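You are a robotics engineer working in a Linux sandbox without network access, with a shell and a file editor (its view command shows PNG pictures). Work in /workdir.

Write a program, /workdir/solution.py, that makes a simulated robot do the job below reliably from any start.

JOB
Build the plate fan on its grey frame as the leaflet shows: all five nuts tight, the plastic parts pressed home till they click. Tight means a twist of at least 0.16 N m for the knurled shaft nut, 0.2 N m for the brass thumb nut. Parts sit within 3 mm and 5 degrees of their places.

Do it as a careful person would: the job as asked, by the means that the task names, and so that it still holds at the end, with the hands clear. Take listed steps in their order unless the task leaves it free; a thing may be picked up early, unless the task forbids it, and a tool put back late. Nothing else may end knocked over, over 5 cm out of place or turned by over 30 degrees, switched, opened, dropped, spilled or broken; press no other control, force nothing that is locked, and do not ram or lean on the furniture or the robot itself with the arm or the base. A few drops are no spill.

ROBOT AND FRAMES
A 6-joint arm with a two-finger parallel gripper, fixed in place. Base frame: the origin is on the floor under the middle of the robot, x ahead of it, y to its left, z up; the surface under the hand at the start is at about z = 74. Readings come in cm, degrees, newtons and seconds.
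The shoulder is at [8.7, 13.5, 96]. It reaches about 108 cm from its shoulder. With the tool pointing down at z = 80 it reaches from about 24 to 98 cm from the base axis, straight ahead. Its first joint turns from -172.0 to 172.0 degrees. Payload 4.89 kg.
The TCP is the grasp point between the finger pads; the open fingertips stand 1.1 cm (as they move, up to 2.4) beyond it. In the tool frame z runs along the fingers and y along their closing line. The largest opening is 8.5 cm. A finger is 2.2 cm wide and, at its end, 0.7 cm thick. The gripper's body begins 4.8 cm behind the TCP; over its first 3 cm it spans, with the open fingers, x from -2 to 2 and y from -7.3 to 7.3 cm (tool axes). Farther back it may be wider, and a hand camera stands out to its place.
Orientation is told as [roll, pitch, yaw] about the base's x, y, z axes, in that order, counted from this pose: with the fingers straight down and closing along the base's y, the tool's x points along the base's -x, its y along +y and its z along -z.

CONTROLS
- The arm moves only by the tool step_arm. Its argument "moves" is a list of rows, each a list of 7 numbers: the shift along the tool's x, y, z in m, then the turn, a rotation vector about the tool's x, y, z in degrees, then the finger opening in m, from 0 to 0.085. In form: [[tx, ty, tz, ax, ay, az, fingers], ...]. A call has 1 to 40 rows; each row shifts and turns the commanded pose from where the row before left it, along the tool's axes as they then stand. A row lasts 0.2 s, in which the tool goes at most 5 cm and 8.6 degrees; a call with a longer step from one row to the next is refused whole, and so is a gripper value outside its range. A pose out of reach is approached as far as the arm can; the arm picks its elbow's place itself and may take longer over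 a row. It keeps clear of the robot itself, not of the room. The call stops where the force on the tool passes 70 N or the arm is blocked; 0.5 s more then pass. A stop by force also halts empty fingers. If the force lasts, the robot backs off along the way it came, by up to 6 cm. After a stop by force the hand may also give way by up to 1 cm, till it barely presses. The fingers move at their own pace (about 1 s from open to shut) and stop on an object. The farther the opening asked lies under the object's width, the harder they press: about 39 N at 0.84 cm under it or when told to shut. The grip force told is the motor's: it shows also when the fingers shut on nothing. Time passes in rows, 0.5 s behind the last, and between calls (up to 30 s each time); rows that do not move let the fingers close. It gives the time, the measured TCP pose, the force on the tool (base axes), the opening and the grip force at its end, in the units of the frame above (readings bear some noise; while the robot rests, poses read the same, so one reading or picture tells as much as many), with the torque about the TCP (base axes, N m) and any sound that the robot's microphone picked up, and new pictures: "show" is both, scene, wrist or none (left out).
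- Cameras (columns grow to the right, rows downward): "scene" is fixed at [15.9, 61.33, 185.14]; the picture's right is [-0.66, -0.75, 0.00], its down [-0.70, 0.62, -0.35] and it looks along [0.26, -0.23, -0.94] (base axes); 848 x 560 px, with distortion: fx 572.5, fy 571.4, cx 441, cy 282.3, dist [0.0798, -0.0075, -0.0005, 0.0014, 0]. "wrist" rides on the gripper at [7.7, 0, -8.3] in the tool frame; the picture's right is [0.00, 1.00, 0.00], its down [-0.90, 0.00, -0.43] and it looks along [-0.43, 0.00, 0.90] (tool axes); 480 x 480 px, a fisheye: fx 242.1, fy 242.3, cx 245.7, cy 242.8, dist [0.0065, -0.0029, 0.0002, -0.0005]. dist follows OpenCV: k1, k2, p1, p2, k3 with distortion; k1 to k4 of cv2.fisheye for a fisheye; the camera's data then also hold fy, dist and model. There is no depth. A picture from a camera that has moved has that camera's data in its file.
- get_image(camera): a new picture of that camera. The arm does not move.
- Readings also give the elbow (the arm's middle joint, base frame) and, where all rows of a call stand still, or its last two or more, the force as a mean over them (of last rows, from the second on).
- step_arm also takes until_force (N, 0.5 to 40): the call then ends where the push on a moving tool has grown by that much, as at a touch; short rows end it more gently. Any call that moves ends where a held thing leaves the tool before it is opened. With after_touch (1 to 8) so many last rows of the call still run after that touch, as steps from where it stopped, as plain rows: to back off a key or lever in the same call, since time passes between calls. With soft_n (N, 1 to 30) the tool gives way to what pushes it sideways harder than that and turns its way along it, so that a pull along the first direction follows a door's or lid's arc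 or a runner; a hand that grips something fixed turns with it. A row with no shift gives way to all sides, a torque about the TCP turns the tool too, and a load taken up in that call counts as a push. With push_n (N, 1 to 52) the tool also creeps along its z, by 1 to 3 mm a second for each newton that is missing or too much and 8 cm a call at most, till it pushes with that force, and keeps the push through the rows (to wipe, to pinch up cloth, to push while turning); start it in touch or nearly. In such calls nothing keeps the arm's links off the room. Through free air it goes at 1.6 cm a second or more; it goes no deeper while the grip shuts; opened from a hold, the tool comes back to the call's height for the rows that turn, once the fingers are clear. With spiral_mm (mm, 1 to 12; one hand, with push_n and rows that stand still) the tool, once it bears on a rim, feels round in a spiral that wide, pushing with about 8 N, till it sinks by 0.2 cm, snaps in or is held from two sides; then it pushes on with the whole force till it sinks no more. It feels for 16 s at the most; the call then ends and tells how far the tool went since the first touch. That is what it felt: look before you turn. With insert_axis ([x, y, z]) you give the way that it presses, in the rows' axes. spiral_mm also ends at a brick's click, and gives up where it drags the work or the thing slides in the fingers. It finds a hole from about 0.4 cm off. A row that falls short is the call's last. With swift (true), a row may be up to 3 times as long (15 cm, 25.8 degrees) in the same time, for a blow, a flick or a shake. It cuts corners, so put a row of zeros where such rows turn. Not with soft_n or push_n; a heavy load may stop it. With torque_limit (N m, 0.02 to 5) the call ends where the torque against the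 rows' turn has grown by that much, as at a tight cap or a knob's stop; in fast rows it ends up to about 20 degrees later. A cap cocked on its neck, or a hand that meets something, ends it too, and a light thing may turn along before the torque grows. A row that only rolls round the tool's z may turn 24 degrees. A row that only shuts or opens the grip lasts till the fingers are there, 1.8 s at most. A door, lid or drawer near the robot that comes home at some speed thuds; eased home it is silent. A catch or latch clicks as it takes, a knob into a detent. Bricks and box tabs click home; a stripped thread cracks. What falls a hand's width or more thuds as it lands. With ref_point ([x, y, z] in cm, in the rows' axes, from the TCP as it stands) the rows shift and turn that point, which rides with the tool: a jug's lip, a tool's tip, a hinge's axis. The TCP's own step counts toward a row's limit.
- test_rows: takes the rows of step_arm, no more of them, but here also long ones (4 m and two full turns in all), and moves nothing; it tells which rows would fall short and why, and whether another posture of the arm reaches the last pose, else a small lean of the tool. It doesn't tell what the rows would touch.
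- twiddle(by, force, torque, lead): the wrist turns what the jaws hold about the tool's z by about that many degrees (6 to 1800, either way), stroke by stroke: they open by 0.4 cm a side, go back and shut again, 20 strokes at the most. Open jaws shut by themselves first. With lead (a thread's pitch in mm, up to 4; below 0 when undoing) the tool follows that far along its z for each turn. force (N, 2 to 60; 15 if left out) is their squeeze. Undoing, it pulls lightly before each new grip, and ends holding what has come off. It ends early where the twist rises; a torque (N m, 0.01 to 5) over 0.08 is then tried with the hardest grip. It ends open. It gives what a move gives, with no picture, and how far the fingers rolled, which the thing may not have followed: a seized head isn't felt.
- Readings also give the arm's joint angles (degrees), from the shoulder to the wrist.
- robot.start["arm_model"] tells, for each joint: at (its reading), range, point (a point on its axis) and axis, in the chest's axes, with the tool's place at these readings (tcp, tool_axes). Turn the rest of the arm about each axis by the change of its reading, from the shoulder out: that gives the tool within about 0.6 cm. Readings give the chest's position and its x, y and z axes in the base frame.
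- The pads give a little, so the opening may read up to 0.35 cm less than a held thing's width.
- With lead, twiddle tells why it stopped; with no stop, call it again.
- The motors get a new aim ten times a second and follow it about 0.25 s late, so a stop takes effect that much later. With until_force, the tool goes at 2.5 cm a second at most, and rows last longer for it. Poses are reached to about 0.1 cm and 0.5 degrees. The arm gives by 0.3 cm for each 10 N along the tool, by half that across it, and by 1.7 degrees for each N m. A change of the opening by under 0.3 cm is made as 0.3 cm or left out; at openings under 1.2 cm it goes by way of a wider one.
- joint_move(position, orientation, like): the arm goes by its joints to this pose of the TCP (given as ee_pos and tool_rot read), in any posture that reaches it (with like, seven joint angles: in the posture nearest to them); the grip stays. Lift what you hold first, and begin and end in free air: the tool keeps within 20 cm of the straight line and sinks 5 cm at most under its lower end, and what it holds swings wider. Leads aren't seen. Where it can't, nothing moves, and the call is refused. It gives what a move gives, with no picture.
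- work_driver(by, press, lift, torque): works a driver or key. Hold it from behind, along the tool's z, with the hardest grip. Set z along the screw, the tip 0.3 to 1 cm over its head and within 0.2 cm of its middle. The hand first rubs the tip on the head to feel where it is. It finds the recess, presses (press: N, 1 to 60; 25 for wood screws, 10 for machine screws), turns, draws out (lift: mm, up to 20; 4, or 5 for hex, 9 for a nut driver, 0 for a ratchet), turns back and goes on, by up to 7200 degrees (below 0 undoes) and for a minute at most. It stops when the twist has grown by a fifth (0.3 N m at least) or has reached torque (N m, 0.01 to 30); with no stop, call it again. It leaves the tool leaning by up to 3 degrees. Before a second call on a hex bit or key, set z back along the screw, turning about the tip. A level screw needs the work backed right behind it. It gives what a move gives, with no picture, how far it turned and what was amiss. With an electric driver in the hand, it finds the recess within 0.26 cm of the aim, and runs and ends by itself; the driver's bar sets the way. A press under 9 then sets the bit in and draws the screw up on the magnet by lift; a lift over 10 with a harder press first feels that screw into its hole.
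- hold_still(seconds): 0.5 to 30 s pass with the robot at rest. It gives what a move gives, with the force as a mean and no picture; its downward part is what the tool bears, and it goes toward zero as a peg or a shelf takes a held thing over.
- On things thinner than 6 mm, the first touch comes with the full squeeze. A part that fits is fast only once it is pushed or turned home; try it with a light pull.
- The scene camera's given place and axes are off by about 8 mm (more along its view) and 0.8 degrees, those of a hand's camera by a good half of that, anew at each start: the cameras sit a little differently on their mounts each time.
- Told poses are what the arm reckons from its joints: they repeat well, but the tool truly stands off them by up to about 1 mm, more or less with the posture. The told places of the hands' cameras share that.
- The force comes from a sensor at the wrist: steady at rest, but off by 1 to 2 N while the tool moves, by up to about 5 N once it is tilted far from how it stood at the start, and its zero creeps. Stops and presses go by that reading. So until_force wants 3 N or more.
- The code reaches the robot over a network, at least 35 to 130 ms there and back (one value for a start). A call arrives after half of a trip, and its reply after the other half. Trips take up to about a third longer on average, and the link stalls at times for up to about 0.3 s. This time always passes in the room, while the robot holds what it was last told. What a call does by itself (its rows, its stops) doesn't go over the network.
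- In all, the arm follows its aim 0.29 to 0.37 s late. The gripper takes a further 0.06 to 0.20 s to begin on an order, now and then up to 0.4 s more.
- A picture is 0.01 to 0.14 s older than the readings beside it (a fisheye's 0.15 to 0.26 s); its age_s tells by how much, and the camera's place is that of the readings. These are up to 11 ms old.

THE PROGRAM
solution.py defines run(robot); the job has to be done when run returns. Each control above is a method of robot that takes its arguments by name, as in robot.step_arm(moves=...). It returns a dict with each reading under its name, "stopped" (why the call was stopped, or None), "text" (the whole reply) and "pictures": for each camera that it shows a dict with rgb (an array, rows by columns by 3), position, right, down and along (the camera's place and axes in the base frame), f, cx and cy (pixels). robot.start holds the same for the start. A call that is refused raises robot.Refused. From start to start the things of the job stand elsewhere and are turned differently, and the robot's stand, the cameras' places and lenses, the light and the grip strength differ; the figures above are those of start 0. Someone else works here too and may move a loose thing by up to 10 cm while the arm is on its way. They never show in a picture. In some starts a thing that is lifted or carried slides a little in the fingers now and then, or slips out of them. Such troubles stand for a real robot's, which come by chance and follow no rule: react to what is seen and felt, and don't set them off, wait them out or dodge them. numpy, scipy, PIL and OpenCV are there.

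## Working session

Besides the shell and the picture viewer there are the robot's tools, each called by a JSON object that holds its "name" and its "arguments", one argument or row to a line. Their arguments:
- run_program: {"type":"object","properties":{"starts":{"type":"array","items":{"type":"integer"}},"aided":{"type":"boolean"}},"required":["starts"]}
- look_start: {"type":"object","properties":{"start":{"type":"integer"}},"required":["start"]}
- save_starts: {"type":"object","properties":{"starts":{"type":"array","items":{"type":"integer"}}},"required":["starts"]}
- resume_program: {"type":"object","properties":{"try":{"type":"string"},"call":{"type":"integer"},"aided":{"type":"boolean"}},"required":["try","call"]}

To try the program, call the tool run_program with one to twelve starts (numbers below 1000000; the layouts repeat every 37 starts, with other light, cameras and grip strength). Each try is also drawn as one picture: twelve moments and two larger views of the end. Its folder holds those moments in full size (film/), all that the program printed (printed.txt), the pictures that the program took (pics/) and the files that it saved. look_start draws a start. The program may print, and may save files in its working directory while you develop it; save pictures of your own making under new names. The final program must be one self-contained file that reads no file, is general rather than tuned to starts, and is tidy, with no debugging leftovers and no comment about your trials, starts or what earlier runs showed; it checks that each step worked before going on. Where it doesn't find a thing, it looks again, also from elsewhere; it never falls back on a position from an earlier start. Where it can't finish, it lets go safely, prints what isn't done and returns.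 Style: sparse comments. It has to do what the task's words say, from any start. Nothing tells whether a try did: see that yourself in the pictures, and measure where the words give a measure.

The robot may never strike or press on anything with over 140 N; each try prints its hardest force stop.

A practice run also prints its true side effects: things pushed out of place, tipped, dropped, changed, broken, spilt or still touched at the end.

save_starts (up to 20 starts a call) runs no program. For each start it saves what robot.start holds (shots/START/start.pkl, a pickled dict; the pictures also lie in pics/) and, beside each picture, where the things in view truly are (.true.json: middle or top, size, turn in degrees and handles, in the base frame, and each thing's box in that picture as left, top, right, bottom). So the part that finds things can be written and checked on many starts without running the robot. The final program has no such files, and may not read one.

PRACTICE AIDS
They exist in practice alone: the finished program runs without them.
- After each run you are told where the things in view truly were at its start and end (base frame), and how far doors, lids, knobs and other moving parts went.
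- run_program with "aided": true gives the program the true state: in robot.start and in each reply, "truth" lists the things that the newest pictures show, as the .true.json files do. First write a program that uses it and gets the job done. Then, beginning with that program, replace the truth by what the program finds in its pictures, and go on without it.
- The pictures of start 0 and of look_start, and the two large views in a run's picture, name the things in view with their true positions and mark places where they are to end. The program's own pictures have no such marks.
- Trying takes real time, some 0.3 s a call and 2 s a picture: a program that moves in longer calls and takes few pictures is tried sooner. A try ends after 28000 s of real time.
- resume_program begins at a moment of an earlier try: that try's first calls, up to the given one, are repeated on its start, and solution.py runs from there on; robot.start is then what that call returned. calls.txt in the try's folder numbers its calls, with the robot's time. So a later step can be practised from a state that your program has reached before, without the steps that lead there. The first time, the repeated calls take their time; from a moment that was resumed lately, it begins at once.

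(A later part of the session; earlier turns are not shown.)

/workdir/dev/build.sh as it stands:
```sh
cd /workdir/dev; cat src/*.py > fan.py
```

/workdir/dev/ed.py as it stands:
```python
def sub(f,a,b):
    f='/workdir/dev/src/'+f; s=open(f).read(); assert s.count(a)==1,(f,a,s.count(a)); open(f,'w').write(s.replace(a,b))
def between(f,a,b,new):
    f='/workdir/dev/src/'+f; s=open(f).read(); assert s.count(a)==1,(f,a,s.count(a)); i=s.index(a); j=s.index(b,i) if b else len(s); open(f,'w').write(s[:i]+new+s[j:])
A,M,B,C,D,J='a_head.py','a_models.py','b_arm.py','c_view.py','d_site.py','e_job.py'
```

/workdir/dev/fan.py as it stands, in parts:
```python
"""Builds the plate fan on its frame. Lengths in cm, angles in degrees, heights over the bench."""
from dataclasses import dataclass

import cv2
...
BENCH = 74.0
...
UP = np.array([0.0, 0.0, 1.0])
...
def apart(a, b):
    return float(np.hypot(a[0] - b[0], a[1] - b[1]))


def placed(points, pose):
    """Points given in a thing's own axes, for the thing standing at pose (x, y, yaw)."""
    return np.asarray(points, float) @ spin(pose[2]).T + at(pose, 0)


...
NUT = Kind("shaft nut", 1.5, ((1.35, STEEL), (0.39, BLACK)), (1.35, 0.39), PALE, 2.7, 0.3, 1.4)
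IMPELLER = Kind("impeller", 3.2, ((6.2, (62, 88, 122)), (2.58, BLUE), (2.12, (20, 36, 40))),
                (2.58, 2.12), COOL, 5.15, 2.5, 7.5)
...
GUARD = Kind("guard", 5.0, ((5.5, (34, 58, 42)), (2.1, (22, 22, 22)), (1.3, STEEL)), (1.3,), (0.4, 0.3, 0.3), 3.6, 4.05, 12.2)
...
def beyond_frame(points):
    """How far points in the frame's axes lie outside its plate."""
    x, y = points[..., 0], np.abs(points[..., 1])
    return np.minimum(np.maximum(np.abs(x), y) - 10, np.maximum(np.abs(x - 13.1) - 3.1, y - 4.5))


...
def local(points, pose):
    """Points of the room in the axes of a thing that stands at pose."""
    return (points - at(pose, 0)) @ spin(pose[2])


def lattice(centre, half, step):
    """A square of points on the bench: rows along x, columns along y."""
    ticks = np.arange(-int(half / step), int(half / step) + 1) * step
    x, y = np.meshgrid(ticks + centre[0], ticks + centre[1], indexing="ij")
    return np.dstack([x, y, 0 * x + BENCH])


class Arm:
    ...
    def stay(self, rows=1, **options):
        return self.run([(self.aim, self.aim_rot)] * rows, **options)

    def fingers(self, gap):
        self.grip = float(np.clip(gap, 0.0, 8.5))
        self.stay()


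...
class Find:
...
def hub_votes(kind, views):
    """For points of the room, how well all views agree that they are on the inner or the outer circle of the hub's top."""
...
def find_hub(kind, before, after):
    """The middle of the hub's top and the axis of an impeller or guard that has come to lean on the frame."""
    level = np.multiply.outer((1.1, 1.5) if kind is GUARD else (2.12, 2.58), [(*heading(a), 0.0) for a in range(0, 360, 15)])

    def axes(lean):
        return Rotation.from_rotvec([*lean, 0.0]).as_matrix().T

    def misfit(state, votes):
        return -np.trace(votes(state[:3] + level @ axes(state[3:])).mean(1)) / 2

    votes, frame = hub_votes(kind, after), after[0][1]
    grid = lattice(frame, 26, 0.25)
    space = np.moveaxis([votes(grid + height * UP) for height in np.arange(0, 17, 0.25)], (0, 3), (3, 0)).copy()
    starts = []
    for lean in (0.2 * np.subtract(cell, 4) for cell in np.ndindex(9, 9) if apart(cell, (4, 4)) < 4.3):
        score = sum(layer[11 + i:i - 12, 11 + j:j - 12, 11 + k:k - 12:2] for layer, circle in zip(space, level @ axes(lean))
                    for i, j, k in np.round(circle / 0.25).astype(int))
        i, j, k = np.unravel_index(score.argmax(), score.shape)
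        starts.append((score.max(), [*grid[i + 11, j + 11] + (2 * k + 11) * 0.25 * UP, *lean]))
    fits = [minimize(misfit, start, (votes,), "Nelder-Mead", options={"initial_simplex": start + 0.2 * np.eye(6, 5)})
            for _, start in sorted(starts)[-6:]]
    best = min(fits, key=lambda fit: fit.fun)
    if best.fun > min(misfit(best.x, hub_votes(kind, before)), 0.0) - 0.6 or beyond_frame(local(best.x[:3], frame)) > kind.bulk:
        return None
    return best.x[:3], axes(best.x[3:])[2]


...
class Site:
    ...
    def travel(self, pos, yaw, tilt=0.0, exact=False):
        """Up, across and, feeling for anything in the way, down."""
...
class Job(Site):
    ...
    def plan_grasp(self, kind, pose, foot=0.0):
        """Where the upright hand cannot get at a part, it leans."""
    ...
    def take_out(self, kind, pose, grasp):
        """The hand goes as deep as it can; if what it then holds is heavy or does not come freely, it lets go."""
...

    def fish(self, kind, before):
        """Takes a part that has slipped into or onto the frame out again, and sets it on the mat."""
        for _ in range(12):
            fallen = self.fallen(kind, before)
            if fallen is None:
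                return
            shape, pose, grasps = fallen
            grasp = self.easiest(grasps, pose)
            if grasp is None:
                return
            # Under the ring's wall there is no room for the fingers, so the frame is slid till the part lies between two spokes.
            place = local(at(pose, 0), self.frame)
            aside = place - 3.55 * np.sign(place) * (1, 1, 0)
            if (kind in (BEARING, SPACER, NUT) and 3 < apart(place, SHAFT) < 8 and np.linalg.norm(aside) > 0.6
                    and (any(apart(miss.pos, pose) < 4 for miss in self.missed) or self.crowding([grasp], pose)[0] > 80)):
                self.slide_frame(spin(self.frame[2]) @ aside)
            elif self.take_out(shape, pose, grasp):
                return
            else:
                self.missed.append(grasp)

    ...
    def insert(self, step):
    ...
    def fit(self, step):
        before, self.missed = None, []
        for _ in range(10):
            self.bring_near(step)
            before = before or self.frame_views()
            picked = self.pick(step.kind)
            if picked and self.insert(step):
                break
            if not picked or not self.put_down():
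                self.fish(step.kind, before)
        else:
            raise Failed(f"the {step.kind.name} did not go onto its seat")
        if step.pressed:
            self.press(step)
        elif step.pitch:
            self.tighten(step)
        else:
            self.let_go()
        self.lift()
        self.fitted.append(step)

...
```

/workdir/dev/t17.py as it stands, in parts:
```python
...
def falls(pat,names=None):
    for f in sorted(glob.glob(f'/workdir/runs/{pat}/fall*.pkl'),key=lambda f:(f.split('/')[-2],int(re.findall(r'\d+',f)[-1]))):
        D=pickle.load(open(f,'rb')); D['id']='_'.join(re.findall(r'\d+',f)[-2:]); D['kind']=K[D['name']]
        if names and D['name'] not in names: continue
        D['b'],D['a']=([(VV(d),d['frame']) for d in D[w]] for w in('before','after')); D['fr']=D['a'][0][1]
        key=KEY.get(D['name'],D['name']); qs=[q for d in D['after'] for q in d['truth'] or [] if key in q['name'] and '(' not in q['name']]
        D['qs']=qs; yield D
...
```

```bash
cd /workdir/dev; cat > e10.py <<'E'
from ed import *
sub(A,"from dataclasses import dataclass\n","from dataclasses import dataclass, replace\n")
between(J,"    def fish(self, kind, before):","            shape, pose, grasps = fallen\n",'''    def fish(self, step, before):
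        """Takes a part that has slipped into or onto the frame out again, and sets it on the mat."""
        kind, over_frame = step.kind, beyond_frame(local(self.arm.pos, self.frame)) < 0
        for attempt in range(12):
            fallen = self.fallen(kind, before)
            # On its own seat a part hardly shows as new, so the fingers feel for it there.
            seat = np.r_[placed([*step.place, 0.0], self.frame)[:2], self.frame[2]]
            if not attempt and kind not in (IMPELLER, GUARD) and (apart(fallen[1], seat) < 2.5 if fallen else over_frame):
                if self.take_out(kind, seat, replace(self.plan_grasp(kind, seat, step.rest), play=1.0)):
                    return
                if fallen:
                    continue
            if fallen is None:
                return
''')
sub(J,"self.fish(step.kind, before)","self.fish(step, before)")
between(C,"    votes, frame = hub_votes(kind, after), after[0][1]\n","    starts = []\n",'''    def earlier(points):
        return votes_before(placed(local(points, frame), before[0][1]))

    votes, votes_before, frame = hub_votes(kind, after), hub_votes(kind, before), after[0][1]
    grids = (lattice(frame, 26, 0.25) + height * UP for height in np.arange(0, 17, 0.25))
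    space = np.moveaxis([votes(grid) - np.maximum(earlier(grid), 0) for grid in grids], (0, 3), (3, 0)).copy()
    grid = lattice(frame, 26, 0.25)
''')
between(C,"    best = min(fits, key=lambda fit: fit.fun)\n","    return best.x[:3], axes",'''    gains = [min(misfit(fit.x, earlier), 0.0) - fit.fun for fit in fits]
    best = fits[np.argmax(gains)]
    if max(gains) < 0.6 or beyond_frame(local(best.x[:3], frame)) > kind.bulk:
        return None
''')
E
python3 e10.py; sh build.sh; cat t17.py; cat > t30.py <<'E'
from t17 import *
import fan,inspect,time
src=inspect.getsource(fan.find_hub).replace("    if max(gains) <","    return best,max(gains),[round(g,2) for g in gains]\n    if max(gains) <")
exec(src,fan.__dict__)
for pat in sys.argv[1:]:
  for D in falls(pat,('guard','impeller')):
    t=time.time();kind=D['kind']; b,old,per=fan.find_hub(kind,D['b'],D['a']); q=[q for q in D['qs'] if 'sleeve' not in q['name']]; q=q[0] if q else None
    ax=Rotation.from_rotvec([*b.x[3:],0]).as_matrix()[:,2]
    print(D['id'],kind.name,round(b.fun,2),round(old,2),[float(p) for p in per],'at',local(b.x[:3],D['fr']).round(1),round(np.degrees(np.arccos(ax[2]))),'truth',q and (local(np.array(q['centre']),D['fr']).round(1),q['tilt']),q and round(np.linalg.norm(b.x[:3]-ax*kind.top/2-q['centre']),1),round(time.time()-t),flush=True)
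E
sed -i '1i import sys' t30.py
(timeout 560 python3 t30.py '031*' > /tmp/h1.txt 2>&1 &  timeout 560 python3 t30.py '029*' '024*' > /tmp/h2.txt 2>&1; wait); cat /tmp/h1.txt /tmp/h2.txt
```

```text
from t11 import *
import re
K={q.kind.name:q.kind for q in LEAFLET}
def falls(pat,names=None):
    for f in sorted(glob.glob(f'/workdir/runs/{pat}/fall*.pkl'),key=lambda f:(f.split('/')[-2],int(re.findall(r'\d+',f)[-1]))):
        D=pickle.load(open(f,'rb')); D['id']='_'.join(re.findall(r'\d+',f)[-2:]); D['kind']=K[D['name']]
        if names and D['name'] not in names: continue
        D['b'],D['a']=([(VV(d),d['frame']) for d in D[w]] for w in('before','after')); D['fr']=D['a'][0][1]
        key=KEY.get(D['name'],D['name']); qs=[q for d in D['after'] for q in d['truth'] or [] if key in q['name'] and '(' not in q['name']]
        D['qs']=qs; yield D
if __name__=='__main__':
  for D in falls('024*',('guard','impeller')):
    kind=D['kind']; h=find_hub(kind,D['b'],D['a']); q=[q for q in D['qs'] if 'sleeve' not in q['name']]; q=q[0] if q else None
    if h: print(D['id'],kind.name,(h[0]-h[1]*kind.top/2-q['centre']).round(1),round(np.degrees(np.arccos(h[1][2]))),q['tilt'])
224_508 impeller -1.64 1.64 [1.64, 1.64, 1.64, 1.64, 1.64, 1.64] at [-1.3  2.5 10.3] 23 truth (array([-0.9,  2. ,  8.9]), 20) 0.1 8
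224_1155 guard -0.71 0.71 [0.71, 0.71, 0.71, 0.71, 0.71, 0.71] at [-13.2   3.    8.9] 35 truth (array([-11.8,   3.3,   6.9]), 34) 0.1 8
226_1067 guard -2.34 2.34 [2.34, 2.34, 2.34, 2.34, 2.34, 2.34] at [ 2.4  0.7 10.6] 2 truth (array([2.3, 0.7, 8.1]), 3) 0.1 8
230_710 impeller -2.13 2.13 [2.13, 2.13, 2.13, 2.13, 2.13, 2.13] at [-0.3 -1.6  8.8] 29 truth (array([-0.2, -1. ,  7.4]), 30) 0.1 9
232_1017 impeller -1.48 1.48 [1.48, 1.48, 1.48, 1.48, 1.48, 1.48] at [  5.3 -16.3   3. ] 3 truth (array([  5.3, -16.4,   1.6]), 1) 0.2 8
91_1295 impeller -2.01 2.01 [2.01, 2.01, 2.01, 2.01, 2.01, 2.01] at [4.8 3.1 9.4] 22 truth (array([4.5, 2.9, 8. ]), 18) 0.3 7
91_1328 impeller -1.13 1.13 [1.12, 1.12, 1.12, 1.12, 1.12, 1.13] at [21.7 16.   3. ] 6 truth (array([21.7, 15.8,  1.6]), 0) 0.4 8
96_926 guard -0.98 0.98 [0.98, 0.98, 0.98, 0.98, 0.98, 0.98] at [-11.6   1.5   9.2] 38 truth (array([-10.1,   1.9,   7.3]), 38) 0.1 8
96_956 guard -0.3 0.3 [0.16, 0.21, 0.28, 0.22, 0.3, 0.28] at [-22.2   0.6  13.3] 23 truth (array([-28.1,   0.1,   2.5]), 0) 10.9 8
96_993 guard -0.95 0.95 [0.95, 0.95, 0.95, 0.95, 0.95, 0.95] at [-13.1   2.5   8.9] 34 truth (array([-11.8,   2.8,   6.8]), 34) 0.1 8
96_1026 guard -0.21 0.16 [0.16, 0.15, 0.15, 0.14, 0.14, 0.15] at [17.2 23.7  7.7] 51 truth (array([33.7,  8. ,  2.5]), 0) 23.9 8
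97_927 guard -2.05 2.05 [2.05, 2.05, 2.05, 2.05, 2.05, 2.05] at [ 4.5  1.3 11.6] 9 truth (array([4.7, 1.5, 9.1]), 9) 0.1 13
97_960 guard -0.06 0.01 [0.0, 0.01, 0.01, 0.0, 0.0, 0.0] at [ 10.7 -23.8  13.3] 39 truth (array([34.3,  3.1,  2.5]), 0) 37.9 8
190_325 impeller -1.62 1.62 [1.58, 1.62, 1.62, 1.61, 1.61, 1.61] at [14.2  2.   5.6] 37 truth (array([13.7,  1.7,  4.1]), 30) 0.4 8
190_359 impeller -0.71 0.71 [0.49, 0.71, 0.47, 0.49, 0.71, 0.55] at [24.5  7.3  6.2] 66 truth (array([28.9,  8.5,  1.6]), 0) 7.1 8
190_396 impeller -1.58 1.58 [1.58, 1.58, 1.58, 1.58, 1.58, 1.58] at [16.6  3.1  4.1] 15 truth (array([16.4,  3.1,  2.7]), 11) 0.3 8
190_432 impeller -1.03 1.03 [0.88, 1.03, 1.03, 1.02, 1.03, 1.03] at [20.4 17.3  3.3] 12 truth (array([20.4, 17.5,  1.6]), 0) 0.4 8
195_835 guard -0.43 0.43 [0.43, 0.23, 0.42, 0.43, 0.28, 0.42] at [  7.1 -25.1   8.6] 4 truth (array([  8.2, -27.2,   2.5]), 0) 4.4 8
195_864 guard -0.92 0.92 [0.91, 0.92, 0.92, 0.92, 0.92, 0.92] at [  2.9 -12.2   9.1] 29 truth (array([  3.3, -10.7,   7.3]), 38) 0.5 9
195_897 guard -0.2 0.17 [0.07, 0.17, 0.16, 0.14, 0.17, 0.13] at [ 22.4 -16.1   9.1] 18 truth (array([  8.9, -32.4,   2.5]), 0) 21.8 9
195_933 guard -0.79 0.79 [0.79, 0.78, 0.79, 0.76, 0.79, 0.77] at [  4.2 -13.1   9. ] 29 truth (array([  4.5, -11.9,   7. ]), 35) 0.3 5
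195_964 guard -0.15 0.13 [0.01, 0.13, 0.12, 0.12, 0.13, 0.13] at [ 21.5 -16.    9.3] 26 truth (array([  8.1, -31.1,   2.5]), 0) 21.6 5
195_997 guard -2.1 2.1 [2.1, 2.1, 2.1, 2.1, 2.1, 2.1] at [ 1.9 -2.9 11.6] 10 truth (array([ 2.2, -3.3,  9.1]), 9) 0.0 5
195_1025 guard -2.05 2.05 [2.05, 2.05, 2.05, 2.05, 2.05, 2.05] at [ 1.7 -3.2 11.5] 9 truth (array([ 2. , -3.4,  9. ]), 9) 0.1 5
195_1058 guard -0.44 0.44 [0.25, 0.23, 0.44, 0.31, 0.44, 0.29] at [  7.2 -25.    8.5] 4 truth (array([  8.2, -27.2,   2.5]), 0) 4.4 5
196_853 guard -1.53 1.53 [1.53, 1.53, 1.53, 1.53, 1.53, 1.53] at [ 9.   2.7 11.8] 9 truth (array([8.3, 3.1, 9.5]), 19) 0.6 5
196_879 guard -1.44 1.44 [1.44, 1.44, 1.44, 1.44, 1.44, 1.44] at [ 9.9  3.3 11.7] 8 truth (array([9.3, 3.6, 9.4]), 18) 0.6 8
196_905 guard -0.81 0.81 [0.81, 0.81, 0.81, 0.81, 0.81, 0.81] at [15.5  4.7  8.8] 28 truth (array([14.1,  4.3,  7. ]), 35) 0.5 8
196_935 guard -0.22 0.18 [0.18, 0.14, 0.15, 0.14, 0.18, 0.12] at [ 4.5 21.6 11.3] 14 truth (array([31.9, 13.1,  2.5]), 0) 29.3 8
196_967 guard -0.18 0.15 [0.14, 0.13, 0.15, 0.14, 0.14, 0.15] at [ 4.7 21.9 10.8] 22 truth (array([32.1, 13.1,  2.5]), 0) 28.8 6
```

```bash
cd /workdir/dev; python3 - <<'E'
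from ed import *
sub(C,"if max(gains) < 0.6 or","if max(gains) < 0.55 or")
E
sh build.sh
cat > x_seat.py <<'E'
import x_fish
from fan import *
PLAN=[[0,1,2,3,4,5],[4,4,5,7,7,8],[0,2,4,8,9,10],[1,3,7,9,10,10],[2,5,8,10,11,12],[4,5,9,10,13,14],[0,4,6,7,11,15],[1,6,10,14,16,17],[3,8,9,15,16,18],[2,7,12,17,18,19],[5,6,10,13,15,19],[4,9,10,16,17,19]]
def drop(job,step,rng):
    arm=job.arm; pos,yaw=job.seat(step,step.clear+0.6)
    if rng.random()<0.4: pos=pos+np.r_[rng.uniform(-.25,.25,2),0]
    if rng.random()<0.3: pos[2]=BENCH+job.cruise
    job.travel(pos,yaw,exact=True); arm.fingers(job.hold.gap+1.2); arm.stay(3); return pos
x_fish.drop=drop
def body(job,say,budget=4000,plans=PLAN): return x_fish.body(job,say,budget,plans)
E
cat > ../solution.py <<'E'
import sys
sys.path.insert(0,'/workdir/dev')
import tracer,x_seat
def run(robot):
    tracer.run(robot,body=lambda j,s:x_seat.body(j,s,330,[[0]]*12),pics=False)
E
cat tracer.py | head -70
```

```text
import pickle,time,os,sys,numpy as np
import fan
from spy import Spy
def fmt(x):
    if isinstance(x,fan.Step): return f'{x.kind.name}@{x.place}'
    if isinstance(x,fan.Kind): return x.name+('~'+fmt(x.size[:2])+fmt(x.top) if x.upright else '')
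    if isinstance(x,fan.Grasp): return 'G'+fmt((x.pos-(0,0,74),x.yaw,x.tilt,x.width))
    if isinstance(x,fan.View) or isinstance(x,list) and x and isinstance(x[0],tuple) and isinstance(x[0][0],fan.View): return 'view'
    if isinstance(x,(tuple,list,np.ndarray)): return '('+' '.join(fmt(y) for y in x)+')'
    if isinstance(x,(float,np.floating)): return f'{x:.2f}'
    return str(x)
def ground(d):
    if not isinstance(d,dict): return d
    g=fan.Ground.__new__(fan.Ground); g.__dict__.update(d); return g
def run(robot,state=None,body=None,pics=True):
    spy=Spy(robot); t0=time.time(); ev=open('events.txt','w'); jobs=[]
    def say(*a):
        l=f'{spy.n} '+' '.join(a); ev.write(l+'\n'); ev.flush(); spy.note(l)
    def hook(cls,name,extra=None):
        fn=getattr(cls,name)
        def w(self,*a,**k):
            try: r=fn(self,*a,**k)
            except Exception as e: say(name,*map(fmt,a),'RAISED',repr(e)); raise
            say(name,*map(fmt,a),'->',fmt(r),extra(self,r) if extra else ''); return r
        setattr(cls,name,w)
    J=fan.Job
    for n in ('locate','plan_set_down','is_bare','put_down','insert','feel_top','survey','way_nearer','recover','plan_grasp','close_on','frame_stayed','stands','plan_roll','fish','take_out','slide_frame'):
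        if hasattr(J,n): hook(J,n)
    hook(J,'grasp',lambda s,r:f'gap {s.arm.gap} yaw {s.arm.yaw:.0f} tilt {s.arm.tilt:.0f} '+(fmt(s.hold.foot) if s.hold else ''))
    hook(J,'lower',lambda s,r:f'foot {s.arm.height-s.hang:.2f} F {s.arm.reply["contact_force"]}')
    hook(J,'fit_frame',lambda s,r:'d'+fmt(r[0][:3]-s.frame)); hook(fan.Hold,'slide')
    hook(J,'calibrate',lambda s,r:fmt(s.mount)+fmt(s.frame)); hook(J,'find_frame',lambda s,r:fmt(s.frame))
    hook(J,'press',lambda s,r:f'F {s.arm.reply["contact_force"]} h {s.arm.height:.2f} {s.arm.clicked} gap {s.arm.gap}'); hook(J,'tighten')
    fp=fan.fit_part
    def fit_part(view,kind,pose,*a):
        r=fp(view,kind,pose,*a); say('fit_part',kind.name,'d'+fmt(r[0]-pose),fmt(r[1])); return r
    fan.fit_part=fit_part
    pic=J.picture
    def picture(s):
        v=pic(s); tag=sys._getframe(1).f_code.co_name
        if tag=='look': tag=sys._getframe(2).f_code.co_name.strip('<>')
        if pics: pickle.dump(dict(tag=tag,cam=v.picture,ee=s.arm.pos,rot=s.arm.rot,gap=s.arm.gap,mount=s.mount,frame=s.frame,n=len(s.fitted),truth=spy.last.get('truth')),open(f'p{spy.n:04d}_{tag}.pkl','wb'))
        return v
    J.picture=picture
    holding=J.holding
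    def holding2(s):
        r=holding(s)
        if not r and not getattr(s.hold,'told',0):
            s.hold.told=1; o=spy.get_image(camera='wrist'); key={'shaft nut':'shaft nut','thumb nut':'thumb'}.get(s.hold.kind.name,s.hold.kind.name)
            pickle.dump(dict(tag='slip',cam=o['pictures']['wrist'],ee=s.arm.pos,rot=s.arm.rot,gap=s.arm.gap,mount=s.mount,frame=s.frame,n=len(s.fitted),truth=o.get('truth')),open(f'p{spy.n:04d}_slip.pkl','wb'))
            say('SLIP False',s.hold.kind.name,'tcp',fmt(s.arm.pos-(0,0,74)),'src',fmt(s.hold.source),str([(q['centre'],q['tilt']) for q in o.get('truth',[]) if key in q['name']]))
        return r
    J.holding=holding2
    fit=J.fit
    def fit2(s,step):
        fit(s,step); say('DONE',fmt(step),f'real {time.time()-t0:.0f}s cpu {time.process_time():.0f}s')
        pickle.dump(dict(mount=s.mount,frame=s.frame,n=len(s.fitted),loose=[(f.kind.name,f.pose,f.likeness,f.rival) for f in s.loose if not f.kind.upright],grounds=[g.__dict__ for g in s.grounds],camera=s.camera),open(f'state{spy.n}.pkl','wb'))
    J.fit=fit2
    init=J.__init__
    def init2(s,r):
        if state:
            st=pickle.load(open(state,'rb')); K={q.kind.name:q.kind for q in fan.LEAFLET}
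            s.robot=r; s.arm=fan.Arm(r); s.hold=None; s.upset=set()
            s.mount,s.frame,s.grounds,s.camera=st['mount'],st['frame'],[ground(g) for g in st['grounds']],st['camera']; s.fitted=list(fan.LEAFLET[:st['n']]); s.loose=[fan.Find(K[a],*b) for a,*b in st['loose']]
        else: init(s,r)
    J.__init__=init2
    if body: body(J(spy),say)
    else: fan.run(spy)
    print(f'real {time.time()-t0:.0f}s')
```

{"name": "run_program", "arguments": {
  "starts": [259],
  "aided": true
}}

```text
start 259: the program ran to its end; ended at 420 s after 161 calls; force stops 0; side effects: none; picture: runs/032_start259/film.png
truly, at the start (base frame, cm): plate fan frame middle [52.4, 38.9, 79.5], turned -90.0 degrees; small stator middle [67.8, 27.6, 75.2], turned 156.0 degrees; sealed bearing middle [32.4, 67.3, 74.5], turned 96.0 degrees; sealed bearing middle [35.0, 18.6, 74.5], turned -179.0 degrees; brass spacer middle [41.5, 57.7, 74.6], turned 90.0 degrees; small rotor middle [40.8, 3.7, 76.9], turned -118.0 degrees; guard sleeve middle [35.6, 57.8, 75.8], turned 22.0 degrees; guard sleeve middle [34.1, 44.0, 75.8], turned 156.0 degrees; guard sleeve middle [31.2, 48.3, 75.8], turned 102.0 degrees; guard sleeve middle [39.3, 64.8, 75.8], turned 145.0 degrees; small wire guard middle [59.5, 66.3, 76.5], turned -1.0 degrees; knurled shaft nut middle [35.9, 23.8, 74.8], turned 87.0 degrees; blue impeller middle [57.3, 14.1, 75.6], turned -88.0 degrees; white nose cap middle [65.0, -6.7, 75.0], turned 142.0 degrees; terminal block middle [38.1, 10.9, 75.1], turned -179.0 degrees; small capacitor middle [34.3, 30.1, 75.3], turned 166.0 degrees
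truly, at the end (base frame, cm): plate fan frame middle [52.4, 38.9, 79.5], turned -90.0 degrees; small stator middle [52.4, 42.0, 75.8], turned 116.0 degrees; sealed bearing middle [32.4, 67.3, 74.5], turned 96.0 degrees; sealed bearing middle [35.0, 18.6, 74.5], turned -179.0 degrees; brass spacer middle [41.5, 57.7, 74.6], turned 90.0 degrees; small rotor middle [40.8, 3.7, 76.9], turned -118.0 degrees; guard sleeve middle [35.6, 57.8, 75.8], turned 22.0 degrees; guard sleeve middle [34.1, 44.0, 75.8], turned 156.0 degrees; guard sleeve middle [31.2, 48.3, 75.8], turned 102.0 degrees; guard sleeve middle [39.3, 64.8, 75.8], turned 145.0 degrees; small wire guard middle [59.5, 66.3, 76.5], turned -1.0 degrees; knurled shaft nut middle [35.9, 23.8, 74.8], turned 87.0 degrees; blue impeller middle [57.3, 14.1, 75.6], turned -88.0 degrees; white nose cap middle [65.0, -6.7, 75.0], turned 142.0 degrees; terminal block middle [38.1, 10.9, 75.1], turned -179.0 degrees; small capacitor middle [34.3, 30.1, 75.3], turned 166.0 degrees
real 349s
```

```bash
cd /workdir/dev; cat ../runs/032_start259/events.txt | cut -c1-200; cat ev.py; cat > ../solution.py <<'E'
import sys
sys.path.insert(0,'/workdir/dev')
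import tracer,x_seat
def run(robot):
    tracer.run(robot,body=x_seat.body,pics=False)
E
```

```text
3 find_frame -> view (52.52 41.96 272.00)
15 calibrate -> None (-0.16 -3.76 -11.20 -0.51 0.30 -0.21)(52.38 41.98 270.29)
17 fit_frame view -> ((52.39 41.98 270.33) 0.95 595) d(0.01 0.00 0.04)
27 fit_frame view -> ((52.37 41.96 270.31) 0.92 600) d(-0.02 -0.02 -0.02)
27 fit_frame view -> ((52.38 41.97 270.36) 0.88 516) d(-0.01 -0.01 0.03)
27 fit_frame view -> ((52.37 41.99 270.35) 0.88 474) d(-0.02 0.01 0.02)
27 fit_frame view -> ((52.36 41.97 270.31) 0.89 518) d(-0.04 -0.00 -0.02)
27 fit_frame view -> ((52.37 41.95 270.26) 0.88 480) d(-0.03 -0.03 -0.07)
51 survey 16 36 -> None 
53 fit_part stator d(-0.01 0.01 0.00) 1.00
53 locate stator -> (stator (67.83 27.54 0.00)) 
54 plan_grasp stator (67.83 27.54 0.00) -> G((67.83 27.54 3.06) 10.00 0 5.10) 
63 fit_part stator d(0.02 0.03 0.00) 0.97
65 close_on stator G((67.83 27.54 3.06) 10.00 0 5.10) -> True 
67 grasp stator (67.83 27.54 0.00) G((67.83 27.54 3.06) 10.00 0 5.10) -> True gap 5.08 yaw 10 tilt 0 (-0.08 0.00 3.11)
75 DROP stator (-0.00 -0.08 11.51)
77 put_down -> False 
87 fit_frame view -> ((52.38 41.98 270.35) 0.90 587) d(-0.02 0.00 0.02)
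87 fit_frame view -> ((52.40 41.97 270.31) 0.84 496) d(0.01 -0.00 -0.02)
87 fit_frame view -> ((52.38 41.98 270.27) 0.84 455) d(-0.02 0.00 -0.06)
87 fit_frame view -> ((52.37 41.95 270.23) 0.85 499) d(-0.02 -0.03 -0.11)
87 fit_frame view -> ((52.36 41.99 270.25) 0.87 469) d(-0.03 0.01 -0.08)
87 FALLEN stator -> (0.10 0.10)stator~(5.40 5.40)2.38 tips 0.9 truth ((-0.00 0.00 1.80 0))
88 plan_grasp stator (52.38 41.98 270.35) 0.60 -> G((52.38 41.98 3.66) 390.35 0 5.10) 
91 is_bare (72.38 11.98 74.00) 3.60 -> True 
91 plan_set_down stator (52.38 41.98 270.35) G((52.38 41.98 3.06) 390.35 0.00 5.10) False -> G((72.38 11.98 3.06) -1.13 0.00 5.10) 
100 FISH shut G((52.38 41.98 3.66) 390.35 0 5.10) rel yaw 120 cost 0 crowd 28 above -0.0 gap 5.2 True
110 put_down G((72.38 11.98 3.06) -1.13 0.00 5.10) -> True 
110 take_out stator (52.38 41.98 270.35) G((52.38 41.98 3.66) 390.35 0 5.10) -> True 
110 fish stator@(0.0, 0.0) view -> None 
112 fit_frame view -> ((52.38 41.99 270.29) 0.94 594) d(0.00 0.01 -0.06)
118 fit_part stator d(0.03 -0.02 0.00) 1.00
119 plan_grasp stator (72.28 11.90 0.00) -> G((72.28 11.90 3.06) 0.00 0 5.10) 
129 feel_top stator -0.50 -> -0.01 
129 stands stator (72.28 11.90 0.00) view -> True 
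129 locate stator -> (stator (72.28 11.90 0.00)) 
130 plan_grasp stator (72.28 11.90 0.00) -> G((72.28 11.90 3.06) 0.00 0 5.10) 
137 fit_part stator d(0.08 -0.01 0.00) 1.00
139 close_on stator G((72.28 11.90 3.06) 0.00 0 5.10) -> True 
141 grasp stator (72.28 11.90 0.00) G((72.28 11.90 3.06) 0.00 0 5.10) -> True gap 5.2 yaw -0 tilt 0 (-0.07 -0.00 3.01)
149 slide view -> 0 
149 fit_frame view (3 2 1.50) -> ((52.38 41.98 270.35) 0.88 317) d(0.01 -0.01 0.06)
149 frame_stayed view (0.00 0.00) -> True 
157 lower stator@(0.0, 0.0) -> True foot 0.62 F [-0.8, -0.9, 3.2]
157 insert stator@(0.0, 0.0) -> True 
159 DONE stator@(0.0, 0.0) real 348s cpu 89s
159 END Failed('TEST OVER') 
import sys,glob,re
# anomalies in the events of a run
for d in sorted(glob.glob(f'/workdir/runs/{sys.argv[1]}*')):
    L=open(d+'/events.txt').read().split('\n'); print('==',d.split('/')[-1],sum('DONE' in l for l in L),'done',[l for l in L if 'DONE' in l][-1:][0].split('real')[1] if any('DONE' in l for l in L) else '')
    skip=sys.argv[2] if len(sys.argv)>2 else '@@@'
    for l in L:
        w=l.split()
        if len(w)<2: continue
        if re.search(skip,l): break
        bad='False' in l or 'RAISED' in l or w[1] in('put_down','way_nearer','recover') or (w[1]=='slide' and w[-1]!='0') or (w[1] in('survey','find_frame') and int(w[0])>80)
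        if w[1]=='fit_frame':
            m=re.search(r'\) ([\d.]+) (\d+)\) d\((\S+) (\S+) (\S+)\)',l); sh,met,dx,dy,dt=map(float,m.groups()); n=sum('DONE' in q for q in L[:L.index(l)])
            bad=sh<(0.4 if n>=15 else 0.65) or abs(dx)>.12 or abs(dy)>.12 or abs(dt)>.6
        if w[1]=='fit_part': bad=float(w[-1])<0.5
        if bad: print('  ',l[:150])
```

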